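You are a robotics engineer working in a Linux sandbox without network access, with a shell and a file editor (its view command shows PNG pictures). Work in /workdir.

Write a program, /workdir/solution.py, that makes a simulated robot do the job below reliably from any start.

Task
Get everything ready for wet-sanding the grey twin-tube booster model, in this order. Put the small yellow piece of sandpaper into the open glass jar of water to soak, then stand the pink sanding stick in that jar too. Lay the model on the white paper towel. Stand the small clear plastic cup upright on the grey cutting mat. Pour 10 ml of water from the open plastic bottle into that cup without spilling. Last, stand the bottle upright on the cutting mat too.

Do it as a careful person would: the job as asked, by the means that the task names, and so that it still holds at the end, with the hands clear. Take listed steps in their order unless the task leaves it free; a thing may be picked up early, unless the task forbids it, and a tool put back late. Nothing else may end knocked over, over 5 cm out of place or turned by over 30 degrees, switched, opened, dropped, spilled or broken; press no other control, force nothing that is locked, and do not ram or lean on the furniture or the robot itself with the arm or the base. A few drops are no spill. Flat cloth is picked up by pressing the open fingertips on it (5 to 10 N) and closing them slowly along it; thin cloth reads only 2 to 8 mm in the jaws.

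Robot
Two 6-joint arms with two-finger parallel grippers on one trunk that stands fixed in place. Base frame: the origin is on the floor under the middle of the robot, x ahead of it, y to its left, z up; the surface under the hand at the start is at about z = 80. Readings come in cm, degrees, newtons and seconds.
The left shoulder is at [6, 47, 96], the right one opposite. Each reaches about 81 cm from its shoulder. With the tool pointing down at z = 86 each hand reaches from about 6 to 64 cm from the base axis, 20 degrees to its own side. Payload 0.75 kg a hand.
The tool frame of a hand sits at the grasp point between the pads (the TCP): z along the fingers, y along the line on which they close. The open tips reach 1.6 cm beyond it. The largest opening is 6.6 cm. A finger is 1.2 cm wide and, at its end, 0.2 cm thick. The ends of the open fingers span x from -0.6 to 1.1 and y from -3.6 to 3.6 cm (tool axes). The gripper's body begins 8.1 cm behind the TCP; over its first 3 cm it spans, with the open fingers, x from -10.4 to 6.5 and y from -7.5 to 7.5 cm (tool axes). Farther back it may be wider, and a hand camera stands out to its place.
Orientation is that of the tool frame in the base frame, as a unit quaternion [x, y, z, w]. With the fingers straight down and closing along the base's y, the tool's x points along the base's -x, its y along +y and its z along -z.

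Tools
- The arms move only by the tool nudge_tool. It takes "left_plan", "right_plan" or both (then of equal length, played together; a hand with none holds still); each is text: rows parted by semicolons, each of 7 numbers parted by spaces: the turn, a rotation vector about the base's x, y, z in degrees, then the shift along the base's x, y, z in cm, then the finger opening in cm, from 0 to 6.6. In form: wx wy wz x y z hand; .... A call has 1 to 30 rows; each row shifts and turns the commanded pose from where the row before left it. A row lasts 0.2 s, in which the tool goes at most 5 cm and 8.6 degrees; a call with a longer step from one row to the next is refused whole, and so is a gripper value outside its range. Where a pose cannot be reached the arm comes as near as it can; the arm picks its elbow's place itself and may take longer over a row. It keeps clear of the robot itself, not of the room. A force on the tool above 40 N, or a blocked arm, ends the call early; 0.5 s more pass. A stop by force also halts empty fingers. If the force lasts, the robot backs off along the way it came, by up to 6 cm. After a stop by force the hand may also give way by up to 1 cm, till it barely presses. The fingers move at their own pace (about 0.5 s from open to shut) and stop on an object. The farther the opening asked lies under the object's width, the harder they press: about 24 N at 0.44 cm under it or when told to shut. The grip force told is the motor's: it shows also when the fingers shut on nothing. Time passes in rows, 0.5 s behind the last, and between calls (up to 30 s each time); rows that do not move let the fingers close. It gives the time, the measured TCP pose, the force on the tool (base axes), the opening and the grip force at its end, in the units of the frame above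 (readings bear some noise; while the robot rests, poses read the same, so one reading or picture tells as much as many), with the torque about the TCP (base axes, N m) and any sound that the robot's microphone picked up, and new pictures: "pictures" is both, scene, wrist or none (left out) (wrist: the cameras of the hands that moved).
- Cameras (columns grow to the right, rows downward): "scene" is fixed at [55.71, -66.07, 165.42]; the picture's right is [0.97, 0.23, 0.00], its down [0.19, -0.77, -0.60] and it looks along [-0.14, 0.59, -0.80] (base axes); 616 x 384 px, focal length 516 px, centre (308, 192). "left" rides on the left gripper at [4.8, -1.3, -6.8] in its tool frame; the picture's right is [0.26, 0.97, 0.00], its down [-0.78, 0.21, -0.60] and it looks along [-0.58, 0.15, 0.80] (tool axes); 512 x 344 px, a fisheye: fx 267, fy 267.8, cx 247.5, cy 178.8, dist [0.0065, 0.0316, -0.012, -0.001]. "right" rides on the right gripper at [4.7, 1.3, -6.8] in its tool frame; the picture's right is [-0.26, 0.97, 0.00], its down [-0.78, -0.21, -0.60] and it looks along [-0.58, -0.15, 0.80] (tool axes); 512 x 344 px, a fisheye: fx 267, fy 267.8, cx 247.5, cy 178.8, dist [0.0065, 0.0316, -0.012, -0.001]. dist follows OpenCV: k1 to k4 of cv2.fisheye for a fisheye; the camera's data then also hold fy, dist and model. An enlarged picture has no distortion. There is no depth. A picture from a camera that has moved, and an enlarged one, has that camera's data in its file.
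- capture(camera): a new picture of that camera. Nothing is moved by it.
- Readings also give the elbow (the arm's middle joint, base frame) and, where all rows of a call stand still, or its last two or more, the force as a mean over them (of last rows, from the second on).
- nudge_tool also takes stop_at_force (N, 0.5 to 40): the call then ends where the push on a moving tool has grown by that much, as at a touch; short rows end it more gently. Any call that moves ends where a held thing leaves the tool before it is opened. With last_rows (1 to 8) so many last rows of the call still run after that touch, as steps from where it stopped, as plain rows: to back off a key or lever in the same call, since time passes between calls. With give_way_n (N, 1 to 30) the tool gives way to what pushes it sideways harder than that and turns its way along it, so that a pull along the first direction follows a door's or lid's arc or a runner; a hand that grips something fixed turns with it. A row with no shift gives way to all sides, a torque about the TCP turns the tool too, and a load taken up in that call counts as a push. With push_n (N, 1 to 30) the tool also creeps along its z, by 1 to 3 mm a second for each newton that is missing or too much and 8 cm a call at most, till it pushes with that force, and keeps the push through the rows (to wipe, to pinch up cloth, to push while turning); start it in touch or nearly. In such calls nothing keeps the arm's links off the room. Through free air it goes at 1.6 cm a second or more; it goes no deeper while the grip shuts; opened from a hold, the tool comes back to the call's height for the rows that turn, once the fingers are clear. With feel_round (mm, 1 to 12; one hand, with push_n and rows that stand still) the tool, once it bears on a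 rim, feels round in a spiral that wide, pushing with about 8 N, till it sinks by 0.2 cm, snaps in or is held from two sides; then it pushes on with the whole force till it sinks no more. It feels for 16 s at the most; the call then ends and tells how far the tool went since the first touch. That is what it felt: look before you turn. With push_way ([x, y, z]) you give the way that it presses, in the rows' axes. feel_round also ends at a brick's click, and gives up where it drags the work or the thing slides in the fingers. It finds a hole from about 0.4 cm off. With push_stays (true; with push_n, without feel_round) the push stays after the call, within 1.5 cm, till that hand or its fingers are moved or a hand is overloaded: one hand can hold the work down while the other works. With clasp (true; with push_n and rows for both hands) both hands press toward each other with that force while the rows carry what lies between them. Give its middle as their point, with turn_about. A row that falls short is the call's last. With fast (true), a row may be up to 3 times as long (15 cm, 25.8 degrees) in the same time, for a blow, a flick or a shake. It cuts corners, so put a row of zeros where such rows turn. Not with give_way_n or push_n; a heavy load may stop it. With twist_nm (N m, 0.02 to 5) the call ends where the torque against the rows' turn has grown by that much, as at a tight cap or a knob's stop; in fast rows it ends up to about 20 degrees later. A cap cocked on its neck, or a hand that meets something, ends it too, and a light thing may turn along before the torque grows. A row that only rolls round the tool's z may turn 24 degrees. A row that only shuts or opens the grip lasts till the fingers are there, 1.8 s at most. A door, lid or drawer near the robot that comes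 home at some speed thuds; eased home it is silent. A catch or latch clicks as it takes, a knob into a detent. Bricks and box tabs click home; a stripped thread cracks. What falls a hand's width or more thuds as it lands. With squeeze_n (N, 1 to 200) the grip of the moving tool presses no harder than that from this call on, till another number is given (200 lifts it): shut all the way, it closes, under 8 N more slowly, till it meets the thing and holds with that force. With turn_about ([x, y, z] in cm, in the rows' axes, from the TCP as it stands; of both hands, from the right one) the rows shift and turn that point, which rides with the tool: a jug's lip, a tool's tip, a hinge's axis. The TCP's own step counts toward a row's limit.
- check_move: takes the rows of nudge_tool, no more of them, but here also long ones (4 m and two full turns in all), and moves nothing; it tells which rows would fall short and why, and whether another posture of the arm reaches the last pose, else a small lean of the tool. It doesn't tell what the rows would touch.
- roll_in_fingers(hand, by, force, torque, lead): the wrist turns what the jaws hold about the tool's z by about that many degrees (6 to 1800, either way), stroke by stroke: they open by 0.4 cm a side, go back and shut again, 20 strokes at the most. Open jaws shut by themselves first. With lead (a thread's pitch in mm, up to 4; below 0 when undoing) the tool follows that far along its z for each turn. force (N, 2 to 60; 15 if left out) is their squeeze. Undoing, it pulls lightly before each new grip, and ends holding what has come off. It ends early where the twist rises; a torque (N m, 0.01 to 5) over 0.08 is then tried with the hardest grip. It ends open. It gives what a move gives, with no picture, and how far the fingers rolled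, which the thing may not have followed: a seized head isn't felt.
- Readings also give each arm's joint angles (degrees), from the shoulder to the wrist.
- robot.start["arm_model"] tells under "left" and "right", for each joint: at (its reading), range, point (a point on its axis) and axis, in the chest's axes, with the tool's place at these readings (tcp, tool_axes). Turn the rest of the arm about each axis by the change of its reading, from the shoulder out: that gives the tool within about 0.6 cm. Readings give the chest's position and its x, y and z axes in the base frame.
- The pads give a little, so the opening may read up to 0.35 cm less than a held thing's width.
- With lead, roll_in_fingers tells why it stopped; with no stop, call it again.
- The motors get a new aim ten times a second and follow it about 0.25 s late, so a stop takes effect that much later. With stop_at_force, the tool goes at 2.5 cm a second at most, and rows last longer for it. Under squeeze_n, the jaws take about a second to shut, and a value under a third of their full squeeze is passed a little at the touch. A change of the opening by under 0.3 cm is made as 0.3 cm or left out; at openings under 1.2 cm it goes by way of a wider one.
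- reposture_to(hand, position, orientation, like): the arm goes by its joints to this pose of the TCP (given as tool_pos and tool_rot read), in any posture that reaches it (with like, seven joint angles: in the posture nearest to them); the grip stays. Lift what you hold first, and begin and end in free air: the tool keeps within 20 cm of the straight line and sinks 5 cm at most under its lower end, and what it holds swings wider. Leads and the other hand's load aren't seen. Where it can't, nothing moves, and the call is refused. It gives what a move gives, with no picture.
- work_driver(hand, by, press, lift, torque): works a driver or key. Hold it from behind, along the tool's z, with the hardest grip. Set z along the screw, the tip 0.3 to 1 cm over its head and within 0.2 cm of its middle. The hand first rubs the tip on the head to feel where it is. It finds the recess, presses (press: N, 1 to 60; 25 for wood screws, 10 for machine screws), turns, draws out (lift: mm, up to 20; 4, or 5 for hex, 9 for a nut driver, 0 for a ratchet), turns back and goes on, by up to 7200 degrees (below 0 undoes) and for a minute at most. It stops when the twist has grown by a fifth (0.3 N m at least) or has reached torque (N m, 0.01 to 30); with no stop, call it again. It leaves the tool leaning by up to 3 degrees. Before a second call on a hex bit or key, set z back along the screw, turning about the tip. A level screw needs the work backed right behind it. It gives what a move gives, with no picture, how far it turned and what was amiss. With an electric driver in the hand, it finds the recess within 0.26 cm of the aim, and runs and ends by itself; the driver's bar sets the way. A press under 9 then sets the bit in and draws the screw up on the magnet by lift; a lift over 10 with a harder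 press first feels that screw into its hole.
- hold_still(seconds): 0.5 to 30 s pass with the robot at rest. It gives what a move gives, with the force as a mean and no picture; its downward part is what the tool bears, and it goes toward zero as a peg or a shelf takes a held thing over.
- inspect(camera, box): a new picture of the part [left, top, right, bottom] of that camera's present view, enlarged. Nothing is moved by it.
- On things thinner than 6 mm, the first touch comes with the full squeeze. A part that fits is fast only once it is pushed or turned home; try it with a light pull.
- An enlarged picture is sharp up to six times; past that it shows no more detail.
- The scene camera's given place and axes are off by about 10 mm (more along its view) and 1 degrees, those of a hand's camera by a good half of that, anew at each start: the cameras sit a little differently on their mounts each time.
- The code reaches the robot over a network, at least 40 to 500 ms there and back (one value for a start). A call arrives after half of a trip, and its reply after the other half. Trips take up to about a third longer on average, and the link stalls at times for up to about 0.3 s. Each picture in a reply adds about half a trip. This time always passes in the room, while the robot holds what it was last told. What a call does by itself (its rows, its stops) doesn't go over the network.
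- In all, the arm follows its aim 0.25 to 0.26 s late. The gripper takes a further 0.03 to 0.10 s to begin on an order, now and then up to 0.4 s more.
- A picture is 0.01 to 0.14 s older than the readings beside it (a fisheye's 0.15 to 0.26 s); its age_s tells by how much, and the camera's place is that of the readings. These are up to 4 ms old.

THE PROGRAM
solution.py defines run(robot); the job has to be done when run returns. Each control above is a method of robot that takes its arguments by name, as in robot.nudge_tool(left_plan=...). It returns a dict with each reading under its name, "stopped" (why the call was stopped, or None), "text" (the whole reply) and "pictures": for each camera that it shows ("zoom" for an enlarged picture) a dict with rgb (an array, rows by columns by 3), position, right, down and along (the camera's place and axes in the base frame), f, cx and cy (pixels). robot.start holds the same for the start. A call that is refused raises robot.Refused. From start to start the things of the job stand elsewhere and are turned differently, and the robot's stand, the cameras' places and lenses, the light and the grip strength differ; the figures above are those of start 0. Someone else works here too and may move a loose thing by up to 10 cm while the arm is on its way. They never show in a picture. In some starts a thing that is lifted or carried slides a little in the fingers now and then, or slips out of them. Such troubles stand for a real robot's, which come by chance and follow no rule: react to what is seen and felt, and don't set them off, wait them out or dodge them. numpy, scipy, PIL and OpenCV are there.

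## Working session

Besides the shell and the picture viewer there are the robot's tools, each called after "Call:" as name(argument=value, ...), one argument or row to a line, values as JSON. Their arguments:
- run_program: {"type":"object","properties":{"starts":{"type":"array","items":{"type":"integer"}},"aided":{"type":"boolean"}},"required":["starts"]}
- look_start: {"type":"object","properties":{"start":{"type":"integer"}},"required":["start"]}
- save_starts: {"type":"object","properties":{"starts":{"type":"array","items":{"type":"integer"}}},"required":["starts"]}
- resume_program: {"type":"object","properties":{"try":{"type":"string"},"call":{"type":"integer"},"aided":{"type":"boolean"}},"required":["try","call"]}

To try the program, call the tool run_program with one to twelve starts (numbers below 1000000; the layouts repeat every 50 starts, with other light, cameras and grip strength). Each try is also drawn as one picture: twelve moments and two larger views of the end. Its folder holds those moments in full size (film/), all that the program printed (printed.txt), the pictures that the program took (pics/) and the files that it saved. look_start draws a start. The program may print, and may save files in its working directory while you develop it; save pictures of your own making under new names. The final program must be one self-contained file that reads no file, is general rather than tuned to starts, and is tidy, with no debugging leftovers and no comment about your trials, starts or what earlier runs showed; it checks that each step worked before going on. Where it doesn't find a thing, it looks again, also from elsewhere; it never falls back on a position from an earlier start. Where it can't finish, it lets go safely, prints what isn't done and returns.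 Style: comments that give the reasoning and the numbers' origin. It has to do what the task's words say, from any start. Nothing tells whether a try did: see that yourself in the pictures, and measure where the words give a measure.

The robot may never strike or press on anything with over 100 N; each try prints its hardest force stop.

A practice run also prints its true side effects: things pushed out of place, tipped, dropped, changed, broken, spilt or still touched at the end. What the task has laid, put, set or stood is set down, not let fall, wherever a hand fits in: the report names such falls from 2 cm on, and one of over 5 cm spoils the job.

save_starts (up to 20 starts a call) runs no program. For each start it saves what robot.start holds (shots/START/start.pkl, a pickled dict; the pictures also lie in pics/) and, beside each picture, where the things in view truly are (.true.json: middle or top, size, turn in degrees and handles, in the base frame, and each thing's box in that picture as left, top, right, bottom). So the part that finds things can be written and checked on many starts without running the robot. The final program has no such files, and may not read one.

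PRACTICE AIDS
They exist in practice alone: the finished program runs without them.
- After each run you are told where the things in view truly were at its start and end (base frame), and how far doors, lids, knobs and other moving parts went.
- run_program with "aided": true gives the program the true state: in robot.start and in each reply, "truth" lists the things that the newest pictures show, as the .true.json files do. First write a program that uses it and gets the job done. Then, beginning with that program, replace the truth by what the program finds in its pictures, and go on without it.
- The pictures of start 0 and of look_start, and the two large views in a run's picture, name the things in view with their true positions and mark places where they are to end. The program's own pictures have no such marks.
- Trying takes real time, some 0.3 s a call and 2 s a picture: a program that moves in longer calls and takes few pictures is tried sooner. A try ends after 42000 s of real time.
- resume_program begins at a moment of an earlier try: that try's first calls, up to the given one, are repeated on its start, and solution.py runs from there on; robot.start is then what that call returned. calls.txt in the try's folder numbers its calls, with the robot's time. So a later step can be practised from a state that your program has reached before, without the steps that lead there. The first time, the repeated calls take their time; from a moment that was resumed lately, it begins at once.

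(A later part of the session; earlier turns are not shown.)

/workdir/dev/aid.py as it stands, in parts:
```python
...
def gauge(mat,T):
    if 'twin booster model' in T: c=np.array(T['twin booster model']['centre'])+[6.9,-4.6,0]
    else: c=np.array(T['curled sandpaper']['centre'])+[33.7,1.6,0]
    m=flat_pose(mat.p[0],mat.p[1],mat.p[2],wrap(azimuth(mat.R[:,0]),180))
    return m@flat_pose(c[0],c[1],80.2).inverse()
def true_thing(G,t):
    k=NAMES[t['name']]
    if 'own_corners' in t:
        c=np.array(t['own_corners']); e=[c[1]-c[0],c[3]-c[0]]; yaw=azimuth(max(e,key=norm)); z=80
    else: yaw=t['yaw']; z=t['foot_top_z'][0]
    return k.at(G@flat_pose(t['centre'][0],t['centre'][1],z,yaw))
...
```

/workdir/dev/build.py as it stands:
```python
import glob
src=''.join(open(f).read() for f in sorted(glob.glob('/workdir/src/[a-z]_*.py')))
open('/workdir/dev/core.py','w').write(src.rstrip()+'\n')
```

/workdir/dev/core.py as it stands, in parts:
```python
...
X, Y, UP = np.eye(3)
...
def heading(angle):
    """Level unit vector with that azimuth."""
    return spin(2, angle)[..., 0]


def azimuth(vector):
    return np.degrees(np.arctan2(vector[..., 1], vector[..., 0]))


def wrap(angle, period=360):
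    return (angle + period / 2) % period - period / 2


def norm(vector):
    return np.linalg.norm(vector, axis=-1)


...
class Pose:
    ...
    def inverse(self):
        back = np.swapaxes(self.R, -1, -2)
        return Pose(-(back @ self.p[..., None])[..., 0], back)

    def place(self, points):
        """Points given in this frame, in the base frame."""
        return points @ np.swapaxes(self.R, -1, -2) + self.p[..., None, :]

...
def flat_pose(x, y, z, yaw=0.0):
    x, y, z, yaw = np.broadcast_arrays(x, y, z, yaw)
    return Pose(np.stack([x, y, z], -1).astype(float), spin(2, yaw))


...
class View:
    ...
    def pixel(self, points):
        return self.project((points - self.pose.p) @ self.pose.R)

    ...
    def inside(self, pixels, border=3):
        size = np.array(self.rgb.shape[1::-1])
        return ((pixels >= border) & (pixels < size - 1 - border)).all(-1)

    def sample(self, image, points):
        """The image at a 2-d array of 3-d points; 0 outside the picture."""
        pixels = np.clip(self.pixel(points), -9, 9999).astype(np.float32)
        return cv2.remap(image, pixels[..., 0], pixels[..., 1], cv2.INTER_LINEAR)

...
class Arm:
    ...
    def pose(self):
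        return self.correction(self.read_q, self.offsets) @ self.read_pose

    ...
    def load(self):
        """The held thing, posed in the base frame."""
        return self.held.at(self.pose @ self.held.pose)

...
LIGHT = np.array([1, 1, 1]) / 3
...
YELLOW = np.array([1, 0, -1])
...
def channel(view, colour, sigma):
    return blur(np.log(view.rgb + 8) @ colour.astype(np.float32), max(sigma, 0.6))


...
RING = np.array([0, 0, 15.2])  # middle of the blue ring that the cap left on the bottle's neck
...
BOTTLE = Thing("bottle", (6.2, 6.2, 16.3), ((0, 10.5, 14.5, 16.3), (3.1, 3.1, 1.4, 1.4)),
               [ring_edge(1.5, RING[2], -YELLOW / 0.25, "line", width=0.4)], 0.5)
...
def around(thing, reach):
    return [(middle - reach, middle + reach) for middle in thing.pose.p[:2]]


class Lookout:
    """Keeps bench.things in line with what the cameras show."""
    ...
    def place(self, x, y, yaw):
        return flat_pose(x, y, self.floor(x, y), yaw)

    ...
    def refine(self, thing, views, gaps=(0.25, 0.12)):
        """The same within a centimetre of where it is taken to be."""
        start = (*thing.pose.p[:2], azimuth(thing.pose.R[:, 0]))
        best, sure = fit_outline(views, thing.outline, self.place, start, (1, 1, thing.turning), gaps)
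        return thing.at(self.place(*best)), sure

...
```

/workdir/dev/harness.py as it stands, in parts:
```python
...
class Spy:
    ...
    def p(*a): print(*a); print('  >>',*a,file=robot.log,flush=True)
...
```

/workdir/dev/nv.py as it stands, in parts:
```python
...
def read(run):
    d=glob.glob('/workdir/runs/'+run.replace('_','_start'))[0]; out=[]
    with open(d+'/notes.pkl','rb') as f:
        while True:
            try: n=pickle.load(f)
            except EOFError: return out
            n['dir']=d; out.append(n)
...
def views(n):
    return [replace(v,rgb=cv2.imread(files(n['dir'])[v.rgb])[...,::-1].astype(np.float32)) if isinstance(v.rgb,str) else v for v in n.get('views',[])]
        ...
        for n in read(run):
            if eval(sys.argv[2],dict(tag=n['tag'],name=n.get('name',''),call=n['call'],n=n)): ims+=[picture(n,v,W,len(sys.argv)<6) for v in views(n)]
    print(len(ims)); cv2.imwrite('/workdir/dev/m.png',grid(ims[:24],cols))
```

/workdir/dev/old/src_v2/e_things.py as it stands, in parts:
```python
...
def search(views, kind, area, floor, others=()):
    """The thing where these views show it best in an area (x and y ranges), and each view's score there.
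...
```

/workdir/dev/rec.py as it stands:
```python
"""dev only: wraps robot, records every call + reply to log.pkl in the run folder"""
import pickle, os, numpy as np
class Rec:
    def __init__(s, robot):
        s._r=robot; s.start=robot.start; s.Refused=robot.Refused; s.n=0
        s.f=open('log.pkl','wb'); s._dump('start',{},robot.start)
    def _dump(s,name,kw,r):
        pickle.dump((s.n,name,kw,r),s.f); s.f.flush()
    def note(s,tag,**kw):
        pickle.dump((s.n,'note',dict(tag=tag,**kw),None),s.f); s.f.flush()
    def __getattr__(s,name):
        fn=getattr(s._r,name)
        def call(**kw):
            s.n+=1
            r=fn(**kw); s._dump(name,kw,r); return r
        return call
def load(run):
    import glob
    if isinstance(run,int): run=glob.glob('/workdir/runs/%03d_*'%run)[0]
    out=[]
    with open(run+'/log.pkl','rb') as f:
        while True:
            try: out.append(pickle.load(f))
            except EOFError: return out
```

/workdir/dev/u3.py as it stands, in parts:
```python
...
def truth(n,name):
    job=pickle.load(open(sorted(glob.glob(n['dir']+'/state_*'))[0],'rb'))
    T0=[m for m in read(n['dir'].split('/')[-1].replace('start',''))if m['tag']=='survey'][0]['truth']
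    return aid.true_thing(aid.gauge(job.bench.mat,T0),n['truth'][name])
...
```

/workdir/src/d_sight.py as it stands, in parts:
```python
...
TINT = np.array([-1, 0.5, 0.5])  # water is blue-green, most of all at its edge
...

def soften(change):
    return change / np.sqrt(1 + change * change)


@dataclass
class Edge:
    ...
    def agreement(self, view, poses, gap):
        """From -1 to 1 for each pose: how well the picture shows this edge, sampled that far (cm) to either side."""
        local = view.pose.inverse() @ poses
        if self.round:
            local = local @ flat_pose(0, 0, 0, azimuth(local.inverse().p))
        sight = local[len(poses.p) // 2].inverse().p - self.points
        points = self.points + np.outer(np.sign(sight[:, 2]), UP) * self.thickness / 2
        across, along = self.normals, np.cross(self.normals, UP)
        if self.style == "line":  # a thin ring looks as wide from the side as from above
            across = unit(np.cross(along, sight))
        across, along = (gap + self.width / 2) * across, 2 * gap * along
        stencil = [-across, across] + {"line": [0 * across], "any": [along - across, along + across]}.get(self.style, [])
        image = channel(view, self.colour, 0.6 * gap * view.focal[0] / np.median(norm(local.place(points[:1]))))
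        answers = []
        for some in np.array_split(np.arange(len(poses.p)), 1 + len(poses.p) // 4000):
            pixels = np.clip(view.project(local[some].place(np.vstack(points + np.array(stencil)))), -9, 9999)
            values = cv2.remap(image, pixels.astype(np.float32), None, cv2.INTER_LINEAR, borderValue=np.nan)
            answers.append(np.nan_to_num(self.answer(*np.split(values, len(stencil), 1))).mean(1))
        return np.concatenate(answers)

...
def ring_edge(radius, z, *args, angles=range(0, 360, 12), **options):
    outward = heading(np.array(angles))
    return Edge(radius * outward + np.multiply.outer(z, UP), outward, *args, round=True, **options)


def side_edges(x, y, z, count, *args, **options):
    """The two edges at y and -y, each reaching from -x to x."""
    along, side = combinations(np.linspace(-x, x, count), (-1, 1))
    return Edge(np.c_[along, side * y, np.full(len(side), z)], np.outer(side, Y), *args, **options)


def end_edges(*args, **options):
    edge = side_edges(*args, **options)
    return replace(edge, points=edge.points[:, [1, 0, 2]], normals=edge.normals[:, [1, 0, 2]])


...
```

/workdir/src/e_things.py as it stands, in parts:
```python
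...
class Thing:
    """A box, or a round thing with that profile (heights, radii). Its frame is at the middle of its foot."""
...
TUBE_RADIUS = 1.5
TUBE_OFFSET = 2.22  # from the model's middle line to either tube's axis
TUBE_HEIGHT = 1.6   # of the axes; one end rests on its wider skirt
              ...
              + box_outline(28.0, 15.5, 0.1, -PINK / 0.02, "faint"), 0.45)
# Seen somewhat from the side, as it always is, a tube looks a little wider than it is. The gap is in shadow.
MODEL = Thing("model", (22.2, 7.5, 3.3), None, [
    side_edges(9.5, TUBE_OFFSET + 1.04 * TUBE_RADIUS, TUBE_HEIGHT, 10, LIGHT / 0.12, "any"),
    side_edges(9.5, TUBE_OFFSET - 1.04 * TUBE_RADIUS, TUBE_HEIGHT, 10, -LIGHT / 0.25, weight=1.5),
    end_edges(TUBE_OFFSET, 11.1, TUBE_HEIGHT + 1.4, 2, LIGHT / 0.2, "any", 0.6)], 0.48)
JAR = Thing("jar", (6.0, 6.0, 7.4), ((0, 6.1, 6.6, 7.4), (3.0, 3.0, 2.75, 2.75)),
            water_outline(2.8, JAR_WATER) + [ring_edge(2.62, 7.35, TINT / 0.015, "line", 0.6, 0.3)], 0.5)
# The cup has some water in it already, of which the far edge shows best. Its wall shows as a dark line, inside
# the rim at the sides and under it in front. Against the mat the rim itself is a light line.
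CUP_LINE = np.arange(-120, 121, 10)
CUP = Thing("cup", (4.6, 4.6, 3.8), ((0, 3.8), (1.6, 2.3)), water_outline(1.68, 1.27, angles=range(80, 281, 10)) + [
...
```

View /workdir/dev/m.png

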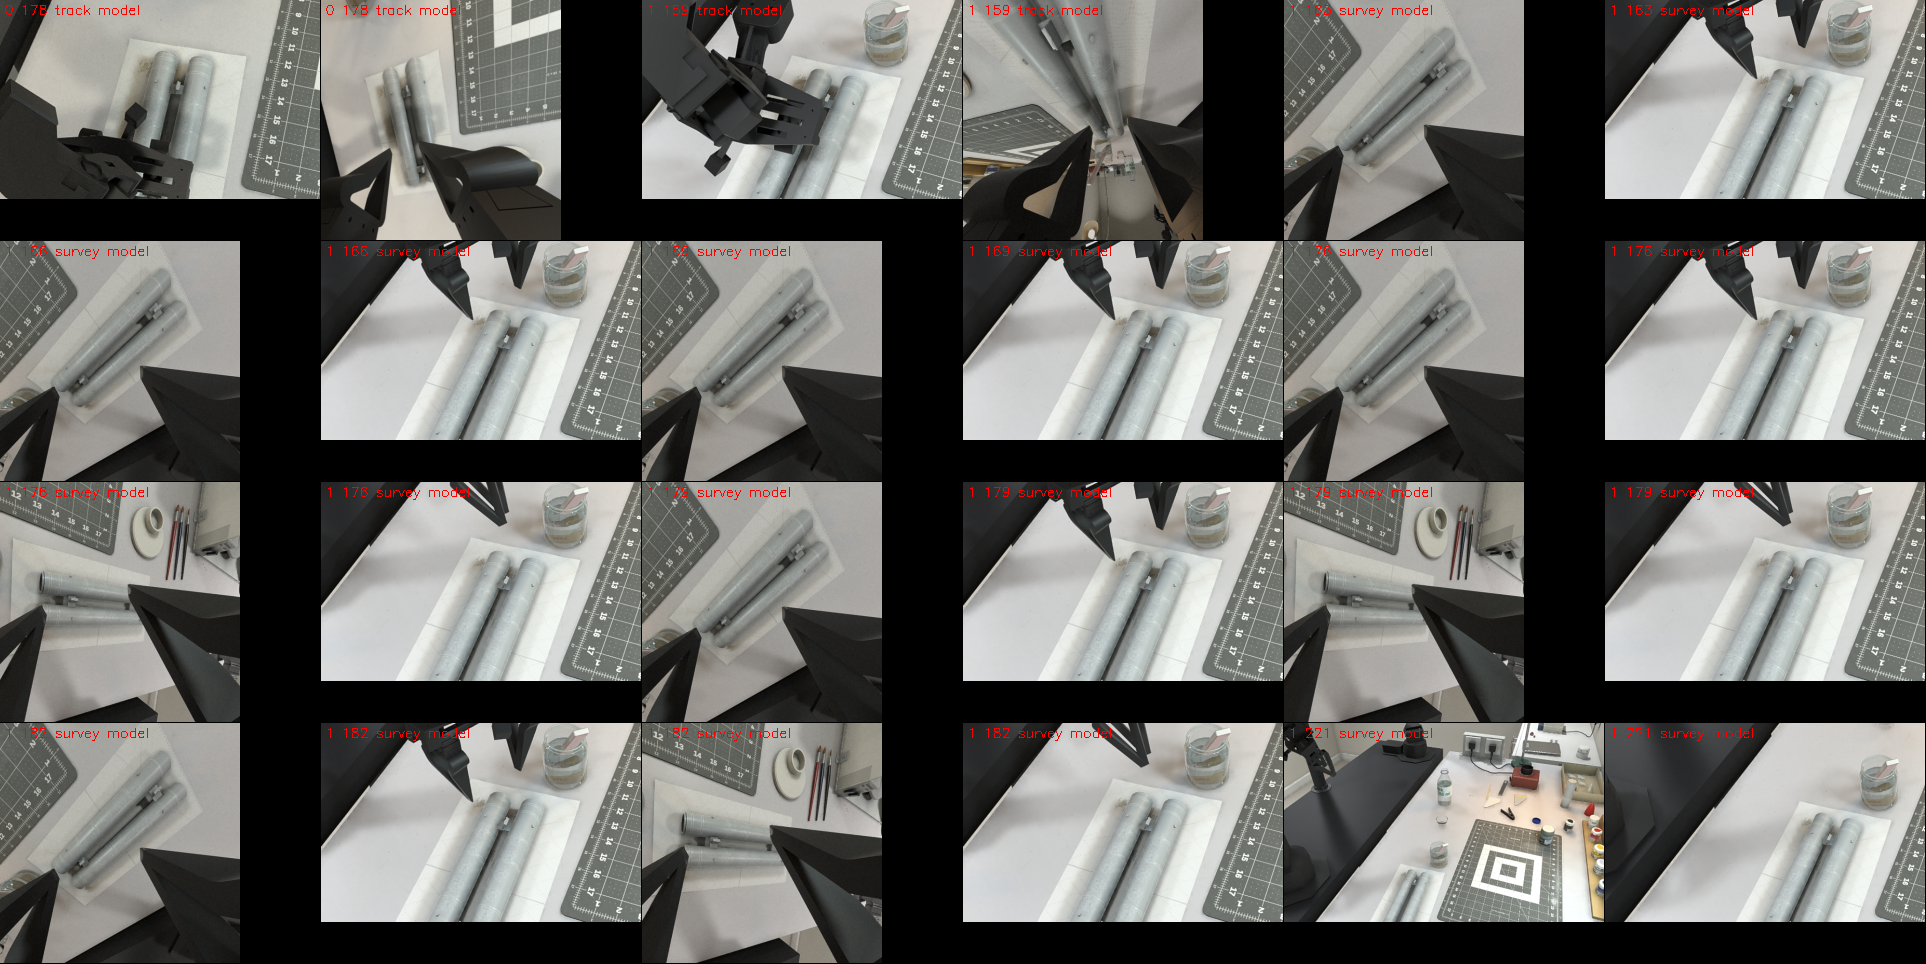

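```bash
cd /workdir/dev; cat > w3.py <<'E'
from nv import *
from off import truth as T0
for s in (0,1,2,4,5,6,8,10,11,17,27,29):
    N=read('021_%d'%s); t0=T0(s); done=set()
    for n in N:
        if n['tag']=='at': done.add({'sandpaper':'curled sandpaper','sanding stick':'fine sanding stick','model':'twin booster model','cup':'water cup','bottle':'water bottle'}[n['name']])
        for k,t in n['truth'].items():
            if k in t0 and k not in done:
                d=np.array(t['centre'])-t0[k]['centre']
                if norm(d)>0.5: print(s,k,n['call'],n['tag'],n.get('name'),d); done.add(k)
E
python3 w3.py; cat aid.py | head -40
cat > w4.py <<'E'
from nv import *
from aid import true_thing
I=flat_pose(0,0,0)
def items():
  for s in (0,1,2,4,5,6,8,10,11,27,29):
    seen=set()
    for n in read('021_%d'%s):
        if n.get('name')=='model' and n['tag'] in('track','survey','own','closer') and 'twin booster model' in n['truth']:
            t=true_thing(I,n['truth']['twin booster model'])
            for v0,v in zip(n['views'],views(n)):
                k=(tuple(v.pose.p.round()),tuple(t.pose.p.round()))
                if k in seen or v.focal[0]<300: continue
                seen.add(k); yield s,n,t,v
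if __name__=='__main__':
  for s,n,t,v in items():
    if t.pose.p[1]>-28 and s>2: continue
    ys=np.array([-5.5,-4.3,-3.2,-2.2,-1.2,0,1.2,2.2,3.2,4.3,5.5]); xs=np.linspace(-5,5,11)
    P=np.stack(np.meshgrid(xs,ys,[1.6],indexing='ij'),-1)[:,:,0]; P[...,2]=np.where(abs(abs(P[...,1])-2.22)<1.5,1.6+np.sqrt(np.maximum(1.5**2-(abs(P[...,1])-2.22)**2,0)),0.5)
    P=t.pose.place(P)
    if not v.inside(v.pixel(P)).all(): continue
    b=np.median(v.sample(channel(v,-YELLOW,1),P),0); l=np.median(v.sample(channel(v,LIGHT,1),P),0)
    print(s,n['call'],'towel' if t.pose.p[1]<-28 else 'mat  ',((b-b[[3,7]].mean())*100).round().astype(int),((l-l[[3,7]].mean())*100).round().astype(int))
E
python3 w4.py | head -50
```

```text
"""dev only: truth mapped into the calibrated world, saved calibration for resumed runs"""
from core import *; from rec import Rec
import pickle,os
np.set_printoptions(precision=2,suppress=True,linewidth=200)
NAMES={'curled sandpaper':PAPER,'fine sanding stick':STICK,'twin booster model':MODEL,'paper towel':TOWEL,'rinse jar':JAR,'water cup':CUP,'water bottle':BOTTLE}
def gauge(mat,T):
    if 'twin booster model' in T: c=np.array(T['twin booster model']['centre'])+[6.9,-4.6,0]
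    else: c=np.array(T['curled sandpaper']['centre'])+[33.7,1.6,0]
    m=flat_pose(mat.p[0],mat.p[1],mat.p[2],wrap(azimuth(mat.R[:,0]),180))
    return m@flat_pose(c[0],c[1],80.2).inverse()
def true_thing(G,t):
    k=NAMES[t['name']]
    if 'own_corners' in t:
        c=np.array(t['own_corners']); e=[c[1]-c[0],c[3]-c[0]]; yaw=azimuth(max(e,key=norm)); z=80
    else: yaw=t['yaw']; z=t['foot_top_z'][0]
    return k.at(G@flat_pose(t['centre'][0],t['centre'][1],z,yaw))
class Spy(Rec):
    """keeps the newest truth"""
    def __init__(s,robot):
        s.T={}; super().__init__(robot); s.T0=dict(s.T)
    def _dump(s,name,kw,r):
        super()._dump(name,kw,r)
        s.last=r
        for t in (r.get('truth') or []):
            if 'centre' in t: s.T[t['name']]=t
def show(robot,*names):
    robot.capture(camera='scene')
    for n in names:
        t=robot.T[n]; print('   TRUE',n,{k:v for k,v in t.items() if k not in('name','box','size','corners')})
from rec import load
def resumed(robot,run):
    """Bench for a resumed run, from the calibration that the run saved"""
    run='/workdir/runs/'+run; C=pickle.load(open(run+'/cal.pkl','rb'))
    import glob
    for other in sorted(glob.glob('/workdir/runs/*_'+run.split('_')[-1]+'/log.pkl')):
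        with open(other,'rb') as f: st=pickle.load(f)[3]
        if st['time']==0: break
    now=robot.start; robot.start=st
    b=Bench.__new__(Bench); b.robot=robot; b.left,b.right=b.arms=Arm(robot,'left'),Arm(robot,'right')
    b.mat,b.scene,b.things=C['mat'],C['scene'],C['things']
0 46 mat   [-10 -14 -11  -1   7  -5  -7   1   7   3  -1] [-72 -55 -35  -2 -10 -82 -36   2   0 -20   3]
0 146 mat   [ -9 -29 -18   0   5 -16 -10   0   5   4  -3] [ -74 -116  -42   -2   -2 -131  -41    2    5  -11   10]
0 178 towel [-12  -6  -8   0   1  -8  -7   0   1  -1  -2] [-134 -120  -89   -2   13  -90  -60    2   21   30   36]
1 42 mat   [-6  0 -5  0  8  1  1  0  9  7  2] [-64  -8 -41  -2  -4 -25 -56   2   4 -30  -8]
1 127 mat   [-11 -29 -18  -1   5 -15 -12   1   6   5  -1] [ -77 -121  -40   -1   -4 -131  -41    1    5   -7   12]
1 166 towel [-8 -4 -3 -1  1 -3  0  1  0 -4 -4] [ -2 -15 -21   1   0 -28 -41  -1   6   8  20]
1 169 towel [-7 -4 -3  0  1 -3  0  0  0 -5 -4] [ -3 -17 -23   1  -2 -30 -42  -1   5   7  19]
1 179 towel [-8 -4 -2  0  1 -4  0  0  0 -4 -4] [ -2 -15 -22   1   0 -30 -42  -1   5   7  19]
1 218 towel [-8 -4 -2  0  0 -3  0  0  0 -1 -5] [  3  -3 -22   0   4 -39 -45   0   8   5  19]
1 224 towel [-8 -4 -3  0  1 -3 -1  0  0 -5 -5] [  1 -13 -15   2   5 -35 -45  -2   7   1  15]
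1 250 towel [-8 -4 -3  0  1 -3 -1  0  0 -5 -5] [  2 -12 -16   1   4 -34 -45  -1   8   2  14]
2 42 mat   [-11  -5  -9  -1   5  -5  -5   1   6   1  -2] [-73 -12 -27  -2 -13 -29 -30   2   1 -20   4]
2 146 mat   [-12 -34 -13   0   5 -22 -11   0   5   1  -4] [ -82 -120  -30   -2  -10 -142  -32    2    1  -78  -59]
2 178 towel [-13  -6  -8   0   4  -6  -5   0   3  -2  -3] [-25 -39 -51  -7  18 -85 -48   7  28  19  30]
4 169 towel [ 2 -2 -1  1 -1 -3 -2 -1  2 -1 -1] [-19 -10 -43  -9   3  52   6   9 102 110 115]
5 164 towel [ 4 -3 -4 -2 11  7  1  2 11  8 10] [-48 -58 -40   6 -37 -47 -52  -6  40 -38  68]
6 237 towel [-3 -2  2  0 -7 -5  2  0 -8 -3 -9] [ 19   6   8   1 -43 -32   1  -1 -15  -7   3]
8 167 towel [-6 -5 -3  0 -2 -5 -4  0 -4 -5 -5] [  1 -15 -20   0 -29 -39 -46   0  -7   2  17]
8 170 towel [-6 -4 -2 -1 -1 -8 -3  1 -2 -4 -4] [  8  -8 -17  -6 -31 -92 -31   6   6  12  21]
8 173 towel [-6 -4 -2  0 -1 -8 -3  0 -3 -4 -4] [  6 -10  -7  -3 -31 -90 -40   3   5  11  25]
8 176 towel [-6 -4 -1  0 -1 -8 -3  0 -3 -4 -4] [   3  -14  -10   -3  -35 -100  -41    3    2    9   22]
10 162 towel [ 4 -3 -1 -1  8 11  9  1  9 10  7] [ 76  49  54  41  55  37  12 -41  52  79  75]
11 173 towel [-9 -6 -1  0  3 -6  0  0  4 -1 -1] [-23 -21 -20  -2 -36 -90 -26   2   1  15  19]
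27 188 towel [-8 -6 -4  0  1 -8 -8  0  1 -3 -3] [ 15 -12   2   3  14 -85 -85  -3  28  20  38]
29 227 towel [-1  0  0  0  0  0  0  0  0  0  0] [37 27  4  2  0  0 -1 -2 -2 -1 -5]
29 231 towel [-12  -8  -4   0   1 -11  -5   0   1  -4  -5] [ -9 -24 -14  -1 -28 -48 -15   1  -5  11  18]
29 234 towel [-10  -6  -3   0   2 -10  -4   0   1  -4  -4] [-14 -26 -15  -2 -25 -47 -15   2  -4  12  19]
29 237 towel [-11  -7  -3   0   1 -10  -4   0   1  -4  -4] [-12 -24 -13  -2 -27 -47 -14   2  -4  12  19]
29 247 towel [-11  -6  -3   0   1 -10  -4   0   2  -3  -4] [-14 -24 -15  -3 -25 -46 -14   3  -3  14  20]
29 250 towel [-11  -6  -4   0   1 -10  -4   0   1  -4  -4] [-13 -24 -15  -3 -25 -47 -14   3  -3  13  20]
29 287 towel [-12 -13  -6   0  -9 -11  -6   0  -4  -3  -5] [-12 -34 -11  -1 -44 -47 -15   1   3   1  15]
29 290 towel [-11  -9  -4   0   1 -11  -5   0   1  -4  -5] [ -9 -22 -14  -2 -27 -44 -17   2  -2  12  19]
29 293 towel [-12 -11  -5   0   0 -11  -6   0  -1  -4  -5] [-11 -25 -18  -3 -30 -42 -20   3  -2   9  17]
29 296 towel [-12 -11  -5   0   0 -11  -6   0  -1  -4  -5] [-11 -24 -18  -3 -26 -39 -20   3  -1  10  18]
29 320 towel [-12  -9  -5   0   1 -11  -5   0   1  -4  -5] [ -1 -16 -12  -5 -20 -50 -28   5   2  18  23]
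```

```bash
cd /workdir; cp -r src dev/old/src_021; python3 - <<'E'
import re
p='src/d_sight.py'; s=open(p).read()
s=s.replace('''def soften(change):
    return change / np.sqrt(1 + change * change)
''','''def soften(change):
    """From -1 to 1. A change many times greater than the clear one belongs to something else."""
    square = change * change
    return change / np.sqrt(1 + square) * np.exp(-np.square(square / 225))
''')
open(p,'w').write(s)
p='src/e_things.py'; s=open(p).read()
a=s.index('# Seen somewhat from the side'); b=s.index('JAR = Thing')
s=s[:a]+'''# Seen somewhat from the side, as it always is, a tube looks a little wider than it is. The gap is in shadow.
# On the towel the tubes hardly differ in lightness from their own shadow, but they are bluer.
MODEL = Thing("model", (22.2, 7.5, 3.3), None, [
    side_edges(9.5, TUBE_OFFSET + 1.04 * TUBE_RADIUS, TUBE_HEIGHT, 10, LIGHT / 0.12, "any", (0.4, 1)),
    side_edges(9.5, TUBE_OFFSET + 1.04 * TUBE_RADIUS, TUBE_HEIGHT, 10, -YELLOW / 0.02, weight=(1, 0.3)),
    side_edges(9.5, TUBE_OFFSET - 1.04 * TUBE_RADIUS, TUBE_HEIGHT, 10, -LIGHT / 0.25, weight=(0.7, 1.5)),
    side_edges(9.5, TUBE_OFFSET - 1.04 * TUBE_RADIUS, TUBE_HEIGHT, 10, YELLOW / 0.02, weight=(0.7, 0.3)),
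    end_edges(TUBE_OFFSET, 11.1, TUBE_HEIGHT + 1.4, 2, LIGHT / 0.2, "any", (0.3, 0.6)),
    end_edges(TUBE_OFFSET, 11.1, TUBE_HEIGHT + 1.4, 2, -YELLOW / 0.02, weight=(0.4, 0.1))], 0.48)
'''+s[b:]
open(p,'w').write(s)
E
cd dev; python3 build.py; cat > w5.py <<'E'
from w4 import *
import aid
class B: pass
for s,n,t,v in items():
    if t.pose.p[1]>-28 and s not in(0,2,4,29): continue
    if s in(1,29,8) and n['call']%3: continue
    j=pickle.load(open(sorted(glob.glob(n['dir']+'/state_*.pkl'))[0],'rb')); j.bench.things.clear(); L=Lookout(j.bench)
    t=true_thing(aid.gauge(j.bench.mat,{'twin booster model':{'centre':__import__('off').truth(s)['twin booster model']['centre']}}),n['truth']['twin booster model'])
    f,sure=L.search(MODEL,[v],around(t,12)); d=t.pose.inverse()@f.pose
    print(s,n['call'],'towel' if t.pose.p[1]<-28 else 'mat  ','scene' if v.pose.p[2]>150 else 'hand ',d.p[:2],'%.0f %.2f'%(wrap(azimuth(d.R[:,0]),180),sure),end=' | ' )
    if (c:=globals().get('c',0)+1)%2==0: print()
E
python3 w5.py
```

```text
0 46 mat   scene [ 0.26 -0.05] 0 0.67 | 0 146 mat   hand  [-2.67  0.11] 1 0.56 | 
0 178 towel scene [-0.8  -0.06] -0 0.43 | 1 159 towel hand  [-3.36  0.15] -2 0.33 | 
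1 198 towel hand  [-8.83 10.43] -3 0.25 | 1 201 towel hand  [-8.06 12.89] 88 0.37 | 
1 204 towel hand  [-8.21 12.75] 87 0.39 | 2 42 mat   scene [-0.01  0.03] 0 0.67 | 
2 146 mat   hand  [0.15 0.11] 0 0.66 | 2 178 towel scene [-0.08  0.11] 0 0.59 | 
4 42 mat   scene [ 0.26 -0.19] 2 0.45 | 4 45 mat   hand  [0.27 0.06] -0 0.62 | 
4 135 mat   hand  [0.11 0.12] 0 0.78 | 4 169 towel scene [ 1.74 -0.05] 1 0.38 | 
5 164 towel scene [-3.89  0.22] -5 0.36 | 6 237 towel hand  [-0.89 -0.05] 0 0.52 | 
10 162 towel scene [-0.12 -0.03] 1 0.62 | 11 173 towel scene [ 2.19 -0.1 ] -1 0.44 | 
27 188 towel scene [ 0.52 -0.1 ] 0 0.53 | 29 42 mat   scene [0.22 0.21] 1 0.66 | 
29 132 mat   hand  [-1.99  0.01] 1 0.56 | 29 177 mat   scene [0.2 0. ] -0 0.73 | 
29 231 towel hand  [-0.12 -0.11] -0 0.54 | 29 234 towel hand  [ 0.18 -0.06] 0 0.53 | 
29 237 towel hand  [ 0.03 -0.12] -0 0.50 | 29 267 towel hand  [-11.27   9.9 ] 87 0.27 | 
29 273 towel hand  [-10.87  12.23] 87 0.30 | 
```

```bash
cd /workdir/dev; grep -n "name=bottle" ../runs/021_start4/log.txt | cut -c1-150 | head -24; python3 nv.py 021_4 "name=='bottle' and tag=='track' and norm(n['moved'][0].pose.p-n['thing'].pose.p)>5 and n['moved'][1]>0.6".replace 3 480 2>/dev/null; sed -i "s/dict(tag=n\['tag'\],/dict(norm=norm,tag=n['tag'],/" nv.py;  python3 nv.py 021_4 "name=='bottle' and tag=='track' and norm(n['moved'][0].pose.p-n['thing'].pose.p)>5 and n['moved'][1]>0.6" 4 420
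```

```text
44:    # survey name=bottle moved=[44.08 12.15 80.  ]/0.82
59:    # track name=bottle thing=[44.08 12.15 80.  ] stayed=[44.08 12.15 80.  ]/0.00 moved=[32.08  0.15 80.  ]/0.00
67:    # track name=bottle thing=[44.08 12.15 80.  ] stayed=[44.08 12.15 80.  ]/0.00 moved=[32.01  2.43 80.  ]/0.13
76:    # track name=bottle thing=[44.08 12.15 80.  ] stayed=[44.37 11.26 80.  ]/0.02 moved=[34.72  2.28 80.  ]/0.08
106:    # track name=bottle thing=[44.08 12.15 80.  ] stayed=[44.08 12.15 80.  ]/0.00 moved=[52.24  9.62 80.  ]/0.11
130:    # track name=bottle thing=[44.08 12.15 80.  ] stayed=[44.08 12.08 80.  ]/0.81 moved=[44.08 12.08 80.  ]/0.81
139:    # track name=bottle thing=[44.08 12.15 80.  ] stayed=[44.08 12.08 80.  ]/0.81 moved=[44.08 12.08 80.  ]/0.81
148:    # track name=bottle thing=[44.08 12.15 80.  ] stayed=[44.08 12.08 80.  ]/0.81 moved=[44.08 12.08 80.  ]/0.81
173:    # track name=bottle thing=[44.08 12.15 80.  ] stayed=[44.23 13.19 80.  ]/0.52 moved=[44.21 13.17 80.  ]/0.52
194:    # track name=bottle thing=[44.08 12.15 80.  ] stayed=[44.08 12.15 80.  ]/0.00 moved=[32.08  0.15 80.  ]/0.00
203:    # track name=bottle thing=[44.08 12.15 80.  ] stayed=[44.08 12.15 80.  ]/0.00 moved=[32.08  0.15 80.  ]/0.00
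212:    # track name=bottle thing=[44.08 12.15 80.  ] stayed=[44.08 12.15 80.  ]/0.00 moved=[32.08  0.15 80.  ]/0.00
234:    # track name=bottle thing=[44.08 12.15 80.  ] stayed=[44.08 12.15 80.  ]/0.00 moved=[32.08  0.15 80.  ]/0.00
249:    # track name=bottle thing=[44.08 12.15 80.  ] stayed=[44.08 12.15 80.  ]/0.00 moved=[32.08  0.15 80.  ]/0.00
259:    # track name=bottle thing=[44.08 12.15 80.  ] stayed=[44.01 12.53 80.  ]/0.67 moved=[44.01 12.57 80.  ]/0.67
268:    # track name=bottle thing=[44.08 12.15 80.  ] stayed=[44.15 11.93 80.  ]/0.63 moved=[43.86 22.62 80.  ]/0.86
279:    # track name=bottle thing=[43.86 22.62 80.  ] stayed=[43.86 22.62 80.  ]/0.00 moved=[44.16 12.19 80.  ]/0.63
288:    # track name=bottle thing=[43.86 22.62 80.  ] stayed=[43.86 22.62 80.  ]/0.00 moved=[44.08 11.97 80.  ]/0.62
297:    # track name=bottle thing=[43.86 22.62 80.  ] stayed=[43.86 22.62 80.  ]/0.00 moved=[44.08 11.97 80.  ]/0.62
320:    # track name=bottle thing=[43.86 22.62 80.  ] stayed=[43.86 22.62 80.  ]/0.00 moved=[41.08 26.82 80.  ]/0.08
331:    # track name=bottle thing=[43.86 22.62 80.  ] stayed=[43.33 23.5  80.  ]/0.03 moved=[43.46  8.22 80.  ]/0.39
335:    # step name=bottle mat=[ 67.3  -20.23  80.1 ]
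341:    # track name=bottle thing=[43.86 22.62 80.  ] stayed=[44.16 23.37 80.  ]/0.03 moved=[44.08 12.12 80.  ]/0.80
343:    # own name=bottle thing=[44.08 12.12 80.  ] stayed=[44.08 12.12 80.  ]/0.00
9
```

View /workdir/dev/m.png

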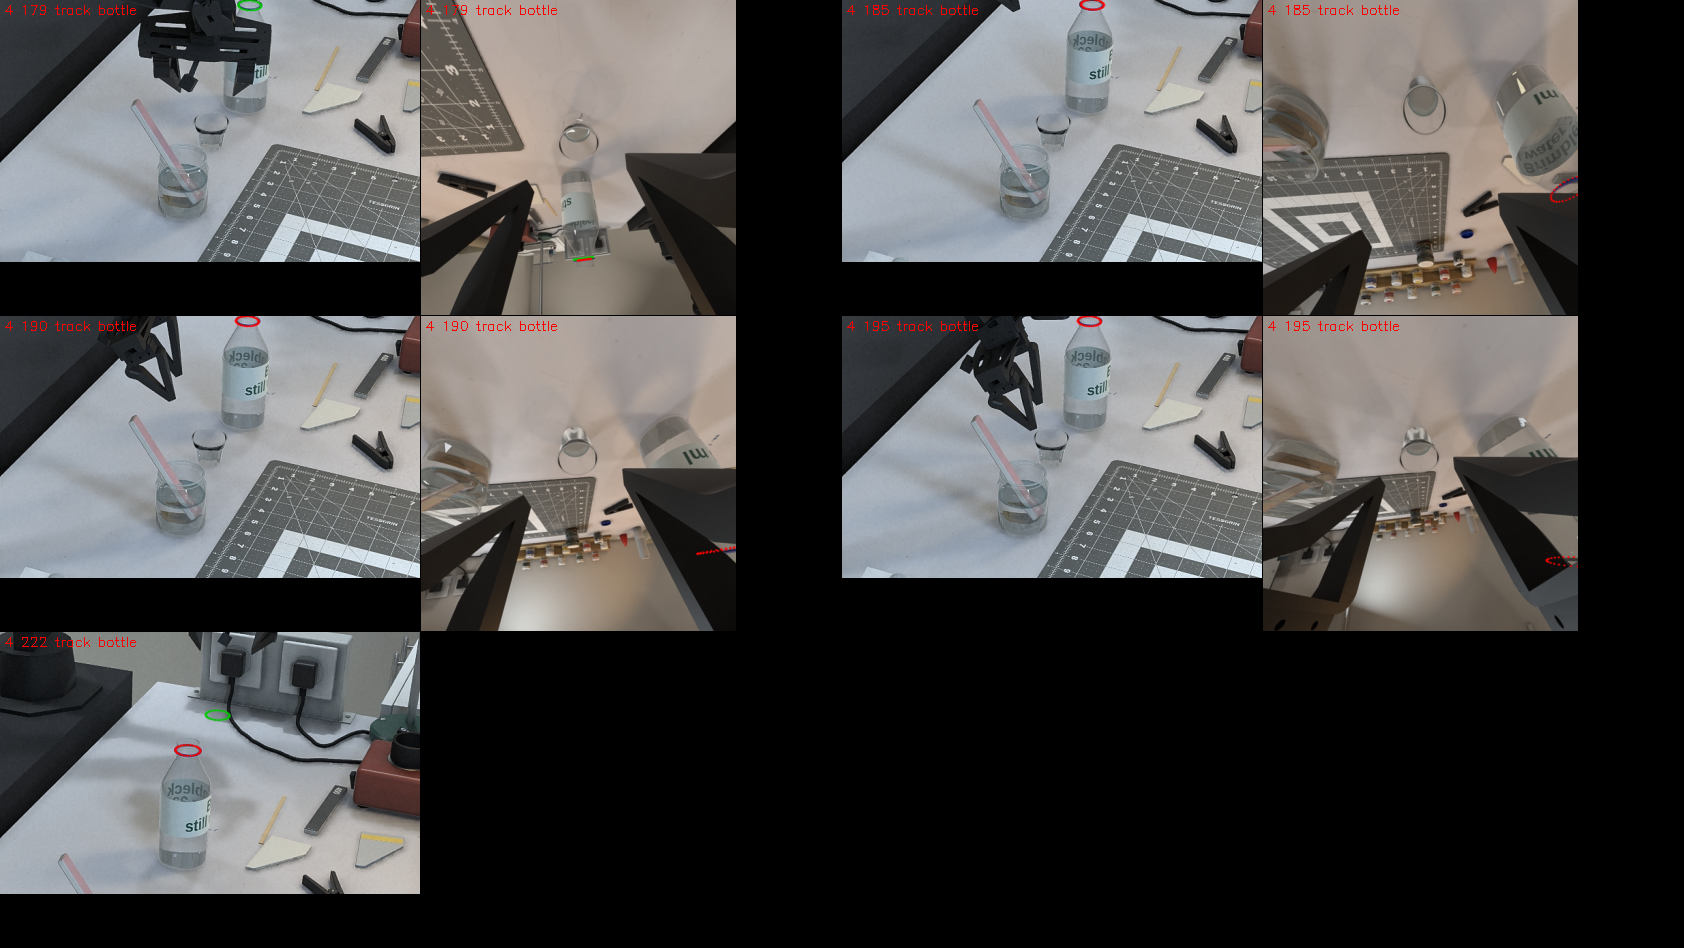

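```bash
cd /workdir; python3 - <<'E'
p='src/d_sight.py'; s=open(p).read()
s=s.replace('''        if self.style == "line":  # a thin ring looks as wide from the side as from above
''','''        if self.style in ("line", "any"):  # these look the same from the side as from above
''')
open(p,'w').write(s)
E
cd dev; python3 build.py; cat u3.py | head -20; cat u9.py; cat > w6.py <<'E'
from nv import *
import aid,off,sys
from u3 import truth
RUNS=(0,1,2,4,5,6,8,10,11,27)
def items(tags):
  for s in RUNS:
    N=read('021_%d'%s); j=pickle.load(open(sorted(glob.glob(N[0]['dir']+'/state_*.pkl'))[0],'rb')); j.bench.things.clear(); L=Lookout(j.bench)
    G=aid.gauge(j.bench.mat,off.truth(s)); seen=set()
    for n in N:
        if n.get('name')=='bottle' and n['tag'] in tags and 'water bottle' in n['truth']:
            yield s,n,L,G
def outl(lw,cols,ang=50):
    o=[ring_edge(1.5, RING[2], -YELLOW / 0.25, "line", width=0.4)]
    return o+[ring_edge(3.1,z,c,"any",lw,angles=range(-ang,ang+1,10)) for z in (5.0,9.8) for c in cols]
if __name__=='__main__':
  R={}
  for s,n,L,G in items(('own',)):
    t=aid.true_thing(G,n['truth']['water bottle']); V=views(n)
    if not V: continue
    v=V[0]; w=heading(azimuth(t.pose.p-v.pose.p)); o='%2d %3d h%5.1f d%4.1f '%(s,n['call'],v.pose.p[2]-80,norm((t.pose.p-v.pose.p)[:2]))
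    for ol in (outl(0,[]),outl(.35,[LIGHT/.08]),outl(.25,[LIGHT/.06,TINT/.02])):
        f,sure=L.refine(replace(BOTTLE,outline=ol,pose=n['thing'].pose),V,(0.25,0.12,0.07)); d=f.pose.p-t.pose.p
        o+='| %5.2f %5.2f %.2f '%(d@w,d@np.cross(UP,w),sure)
    print(o)
E
python3 w6.py
```

```text
from nv import *
import aid
def crop(v,p,r,W=240):
    """virtual close-up of a view round a point"""
    d=norm(p-v.pose.p); z=unit(p-v.pose.p); x=unit(np.cross(z,UP)); y=np.cross(z,x)
    w=View(None,Pose(v.pose.p,np.stack([x,y,z],1)),np.ones(2)*W/2/r*d,np.ones(2)*W/2)
    g=(np.stack(np.meshgrid(np.arange(W),np.arange(W)),-1)-W/2)/w.focal
    pts=v.pose.p+(g[...,:1]*x+g[...,1:]*y+z)*d
    w.rgb=v.sample(v.rgb,pts); return w
def truth(n,name):
    job=pickle.load(open(sorted(glob.glob(n['dir']+'/state_*'))[0],'rb'))
    T0=[m for m in read(n['dir'].split('/')[-1].replace('start',''))if m['tag']=='survey'][0]['truth']
    return aid.true_thing(aid.gauge(job.bench.mat,T0),n['truth'][name])
if __name__=='__main__':
  ims=[]
  for run in ('020_0','020_3','020_11','020_29'):
    for n in read(run):
        if (n['tag']=='survey' and n['views']) or (run=='020_3' and (n.get('name')=='cup' or n['tag']=='cup') and n.get('views')):
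            t=truth(n,'water cup')
            for v in views(n):
from nv import *
for s in (0,1,2,4,5,6,8,10,11,27):
    for n in read('021_%d'%s):
        if n['tag']=='gauge' and n['name']=='bottle':
            t=n['truth']['water bottle']; m=n['moved'][0]; th=n['thing']
            print(s,n['call'],'assumed',th.middle,'tilt %.0f'%np.degrees(np.arccos(th.pose.R[2,2])),'fit',m.middle,'tilt %.0f ev %.2f/%.2f'%(np.degrees(np.arccos(m.pose.R[2,2])),n['moved'][1],n['before']),n['best'].round(1),'true',{k:v for k,v in t.items() if k in('centre','foot_top_z','tilt','tipped','up')})
print(t)
 1 300 h  7.8 d16.9 | -0.24  0.03 0.72 | -0.34 -0.01 0.56 | -0.34  0.01 0.64 
 1 305 h  6.6 d12.8 | -0.15  0.04 0.75 | -0.27 -0.01 0.67 | -0.25  0.03 0.74 
 2 224 h 11.2 d17.3 | -0.27  0.03 0.55 | -0.09  0.08 0.58 | -0.09  0.08 0.59 
 2 229 h  9.2 d13.4 | -0.10  0.04 0.73 | -0.12  0.05 0.70 | -0.14  0.06 0.75 
 2 271 h 11.4 d17.2 | -0.25  0.05 0.56 | -0.08  0.06 0.55 | -0.08  0.05 0.58 
 2 276 h  9.6 d13.2 | -0.12  0.10 0.74 | -0.17  0.04 0.66 | -0.19  0.07 0.72 
 4 232 h  8.7 d16.5 | -0.07 -0.01 0.71 | -0.23 -0.01 0.62 | -0.27  0.00 0.71 
 4 237 h  7.4 d12.2 | -0.03 -0.01 0.73 | -0.20  0.00 0.66 | -0.20  0.00 0.73 
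 4 268 h 10.6 d16.0 | -0.93 -0.01 0.60 | -0.84 -0.04 0.31 | -0.93 -0.01 0.27 
 4 273 h  8.8 d13.0 | -0.66  0.01 0.73 | -0.65  0.01 0.40 | -0.67  0.01 0.33 
 5 204 h  8.0 d17.1 | -0.32  0.04 0.73 | -0.36 -0.01 0.62 | -0.36 -0.01 0.65 
 5 209 h  6.6 d13.0 | -0.13 -0.00 0.76 | -0.26 -0.03 0.72 | -0.26 -0.03 0.72 
 6 283 h  9.9 d17.4 |  0.41 -0.11 0.63 |  0.37 -0.20 0.44 |  0.16 -0.07 0.45 
 6 288 h  8.5 d12.5 |  0.30 -0.12 0.71 |  0.21 -0.12 0.55 |  0.21 -0.12 0.55 
 6 340 h  9.5 d17.6 |  0.32 -0.17 0.66 |  0.40 -0.15 0.49 |  0.18 -0.12 0.47 
 6 345 h  7.6 d13.0 |  0.21 -0.16 0.71 |  0.12 -0.16 0.53 |  0.16 -0.17 0.54 
 8 229 h  8.6 d18.0 | -0.29  0.06 0.71 | -0.21  0.03 0.54 | -0.25  0.03 0.58 
 8 234 h  7.1 d14.1 | -0.12  0.05 0.75 | -0.32  0.03 0.64 | -0.29  0.06 0.71 
10 208 h  7.5 d17.7 | -0.11 -0.19 0.72 | -0.36 -0.17 0.57 | -0.35 -0.18 0.65 
10 213 h  6.2 d13.3 | -0.05 -0.20 0.76 | -0.27 -0.25 0.61 | -0.26 -0.21 0.67 
11 225 h  9.8 d18.1 | -0.74 -0.03 0.63 | -0.38 -0.04 0.37 | -0.38 -0.04 0.37 
11 230 h  7.9 d14.5 | -0.48 -0.06 0.74 | -0.41 -0.01 0.55 | -0.45 -0.03 0.59 
27 234 h  5.9 d17.4 |  0.09  0.04 0.72 | -0.02  0.05 0.64 | -0.06  0.05 0.68 
27 239 h  4.9 d13.0 |  0.12 -0.01 0.70 |  0.04  0.00 0.70 |  0.04 -0.03 0.65 
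27 273 h  7.6 d17.4 |  0.07  0.12 0.70 | -0.08  0.08 0.75 | -0.10  0.08 0.71 
27 278 h  6.1 d13.1 |  0.17  0.08 0.68 |  0.03  0.10 0.59 | -0.03  0.13 0.54 
```

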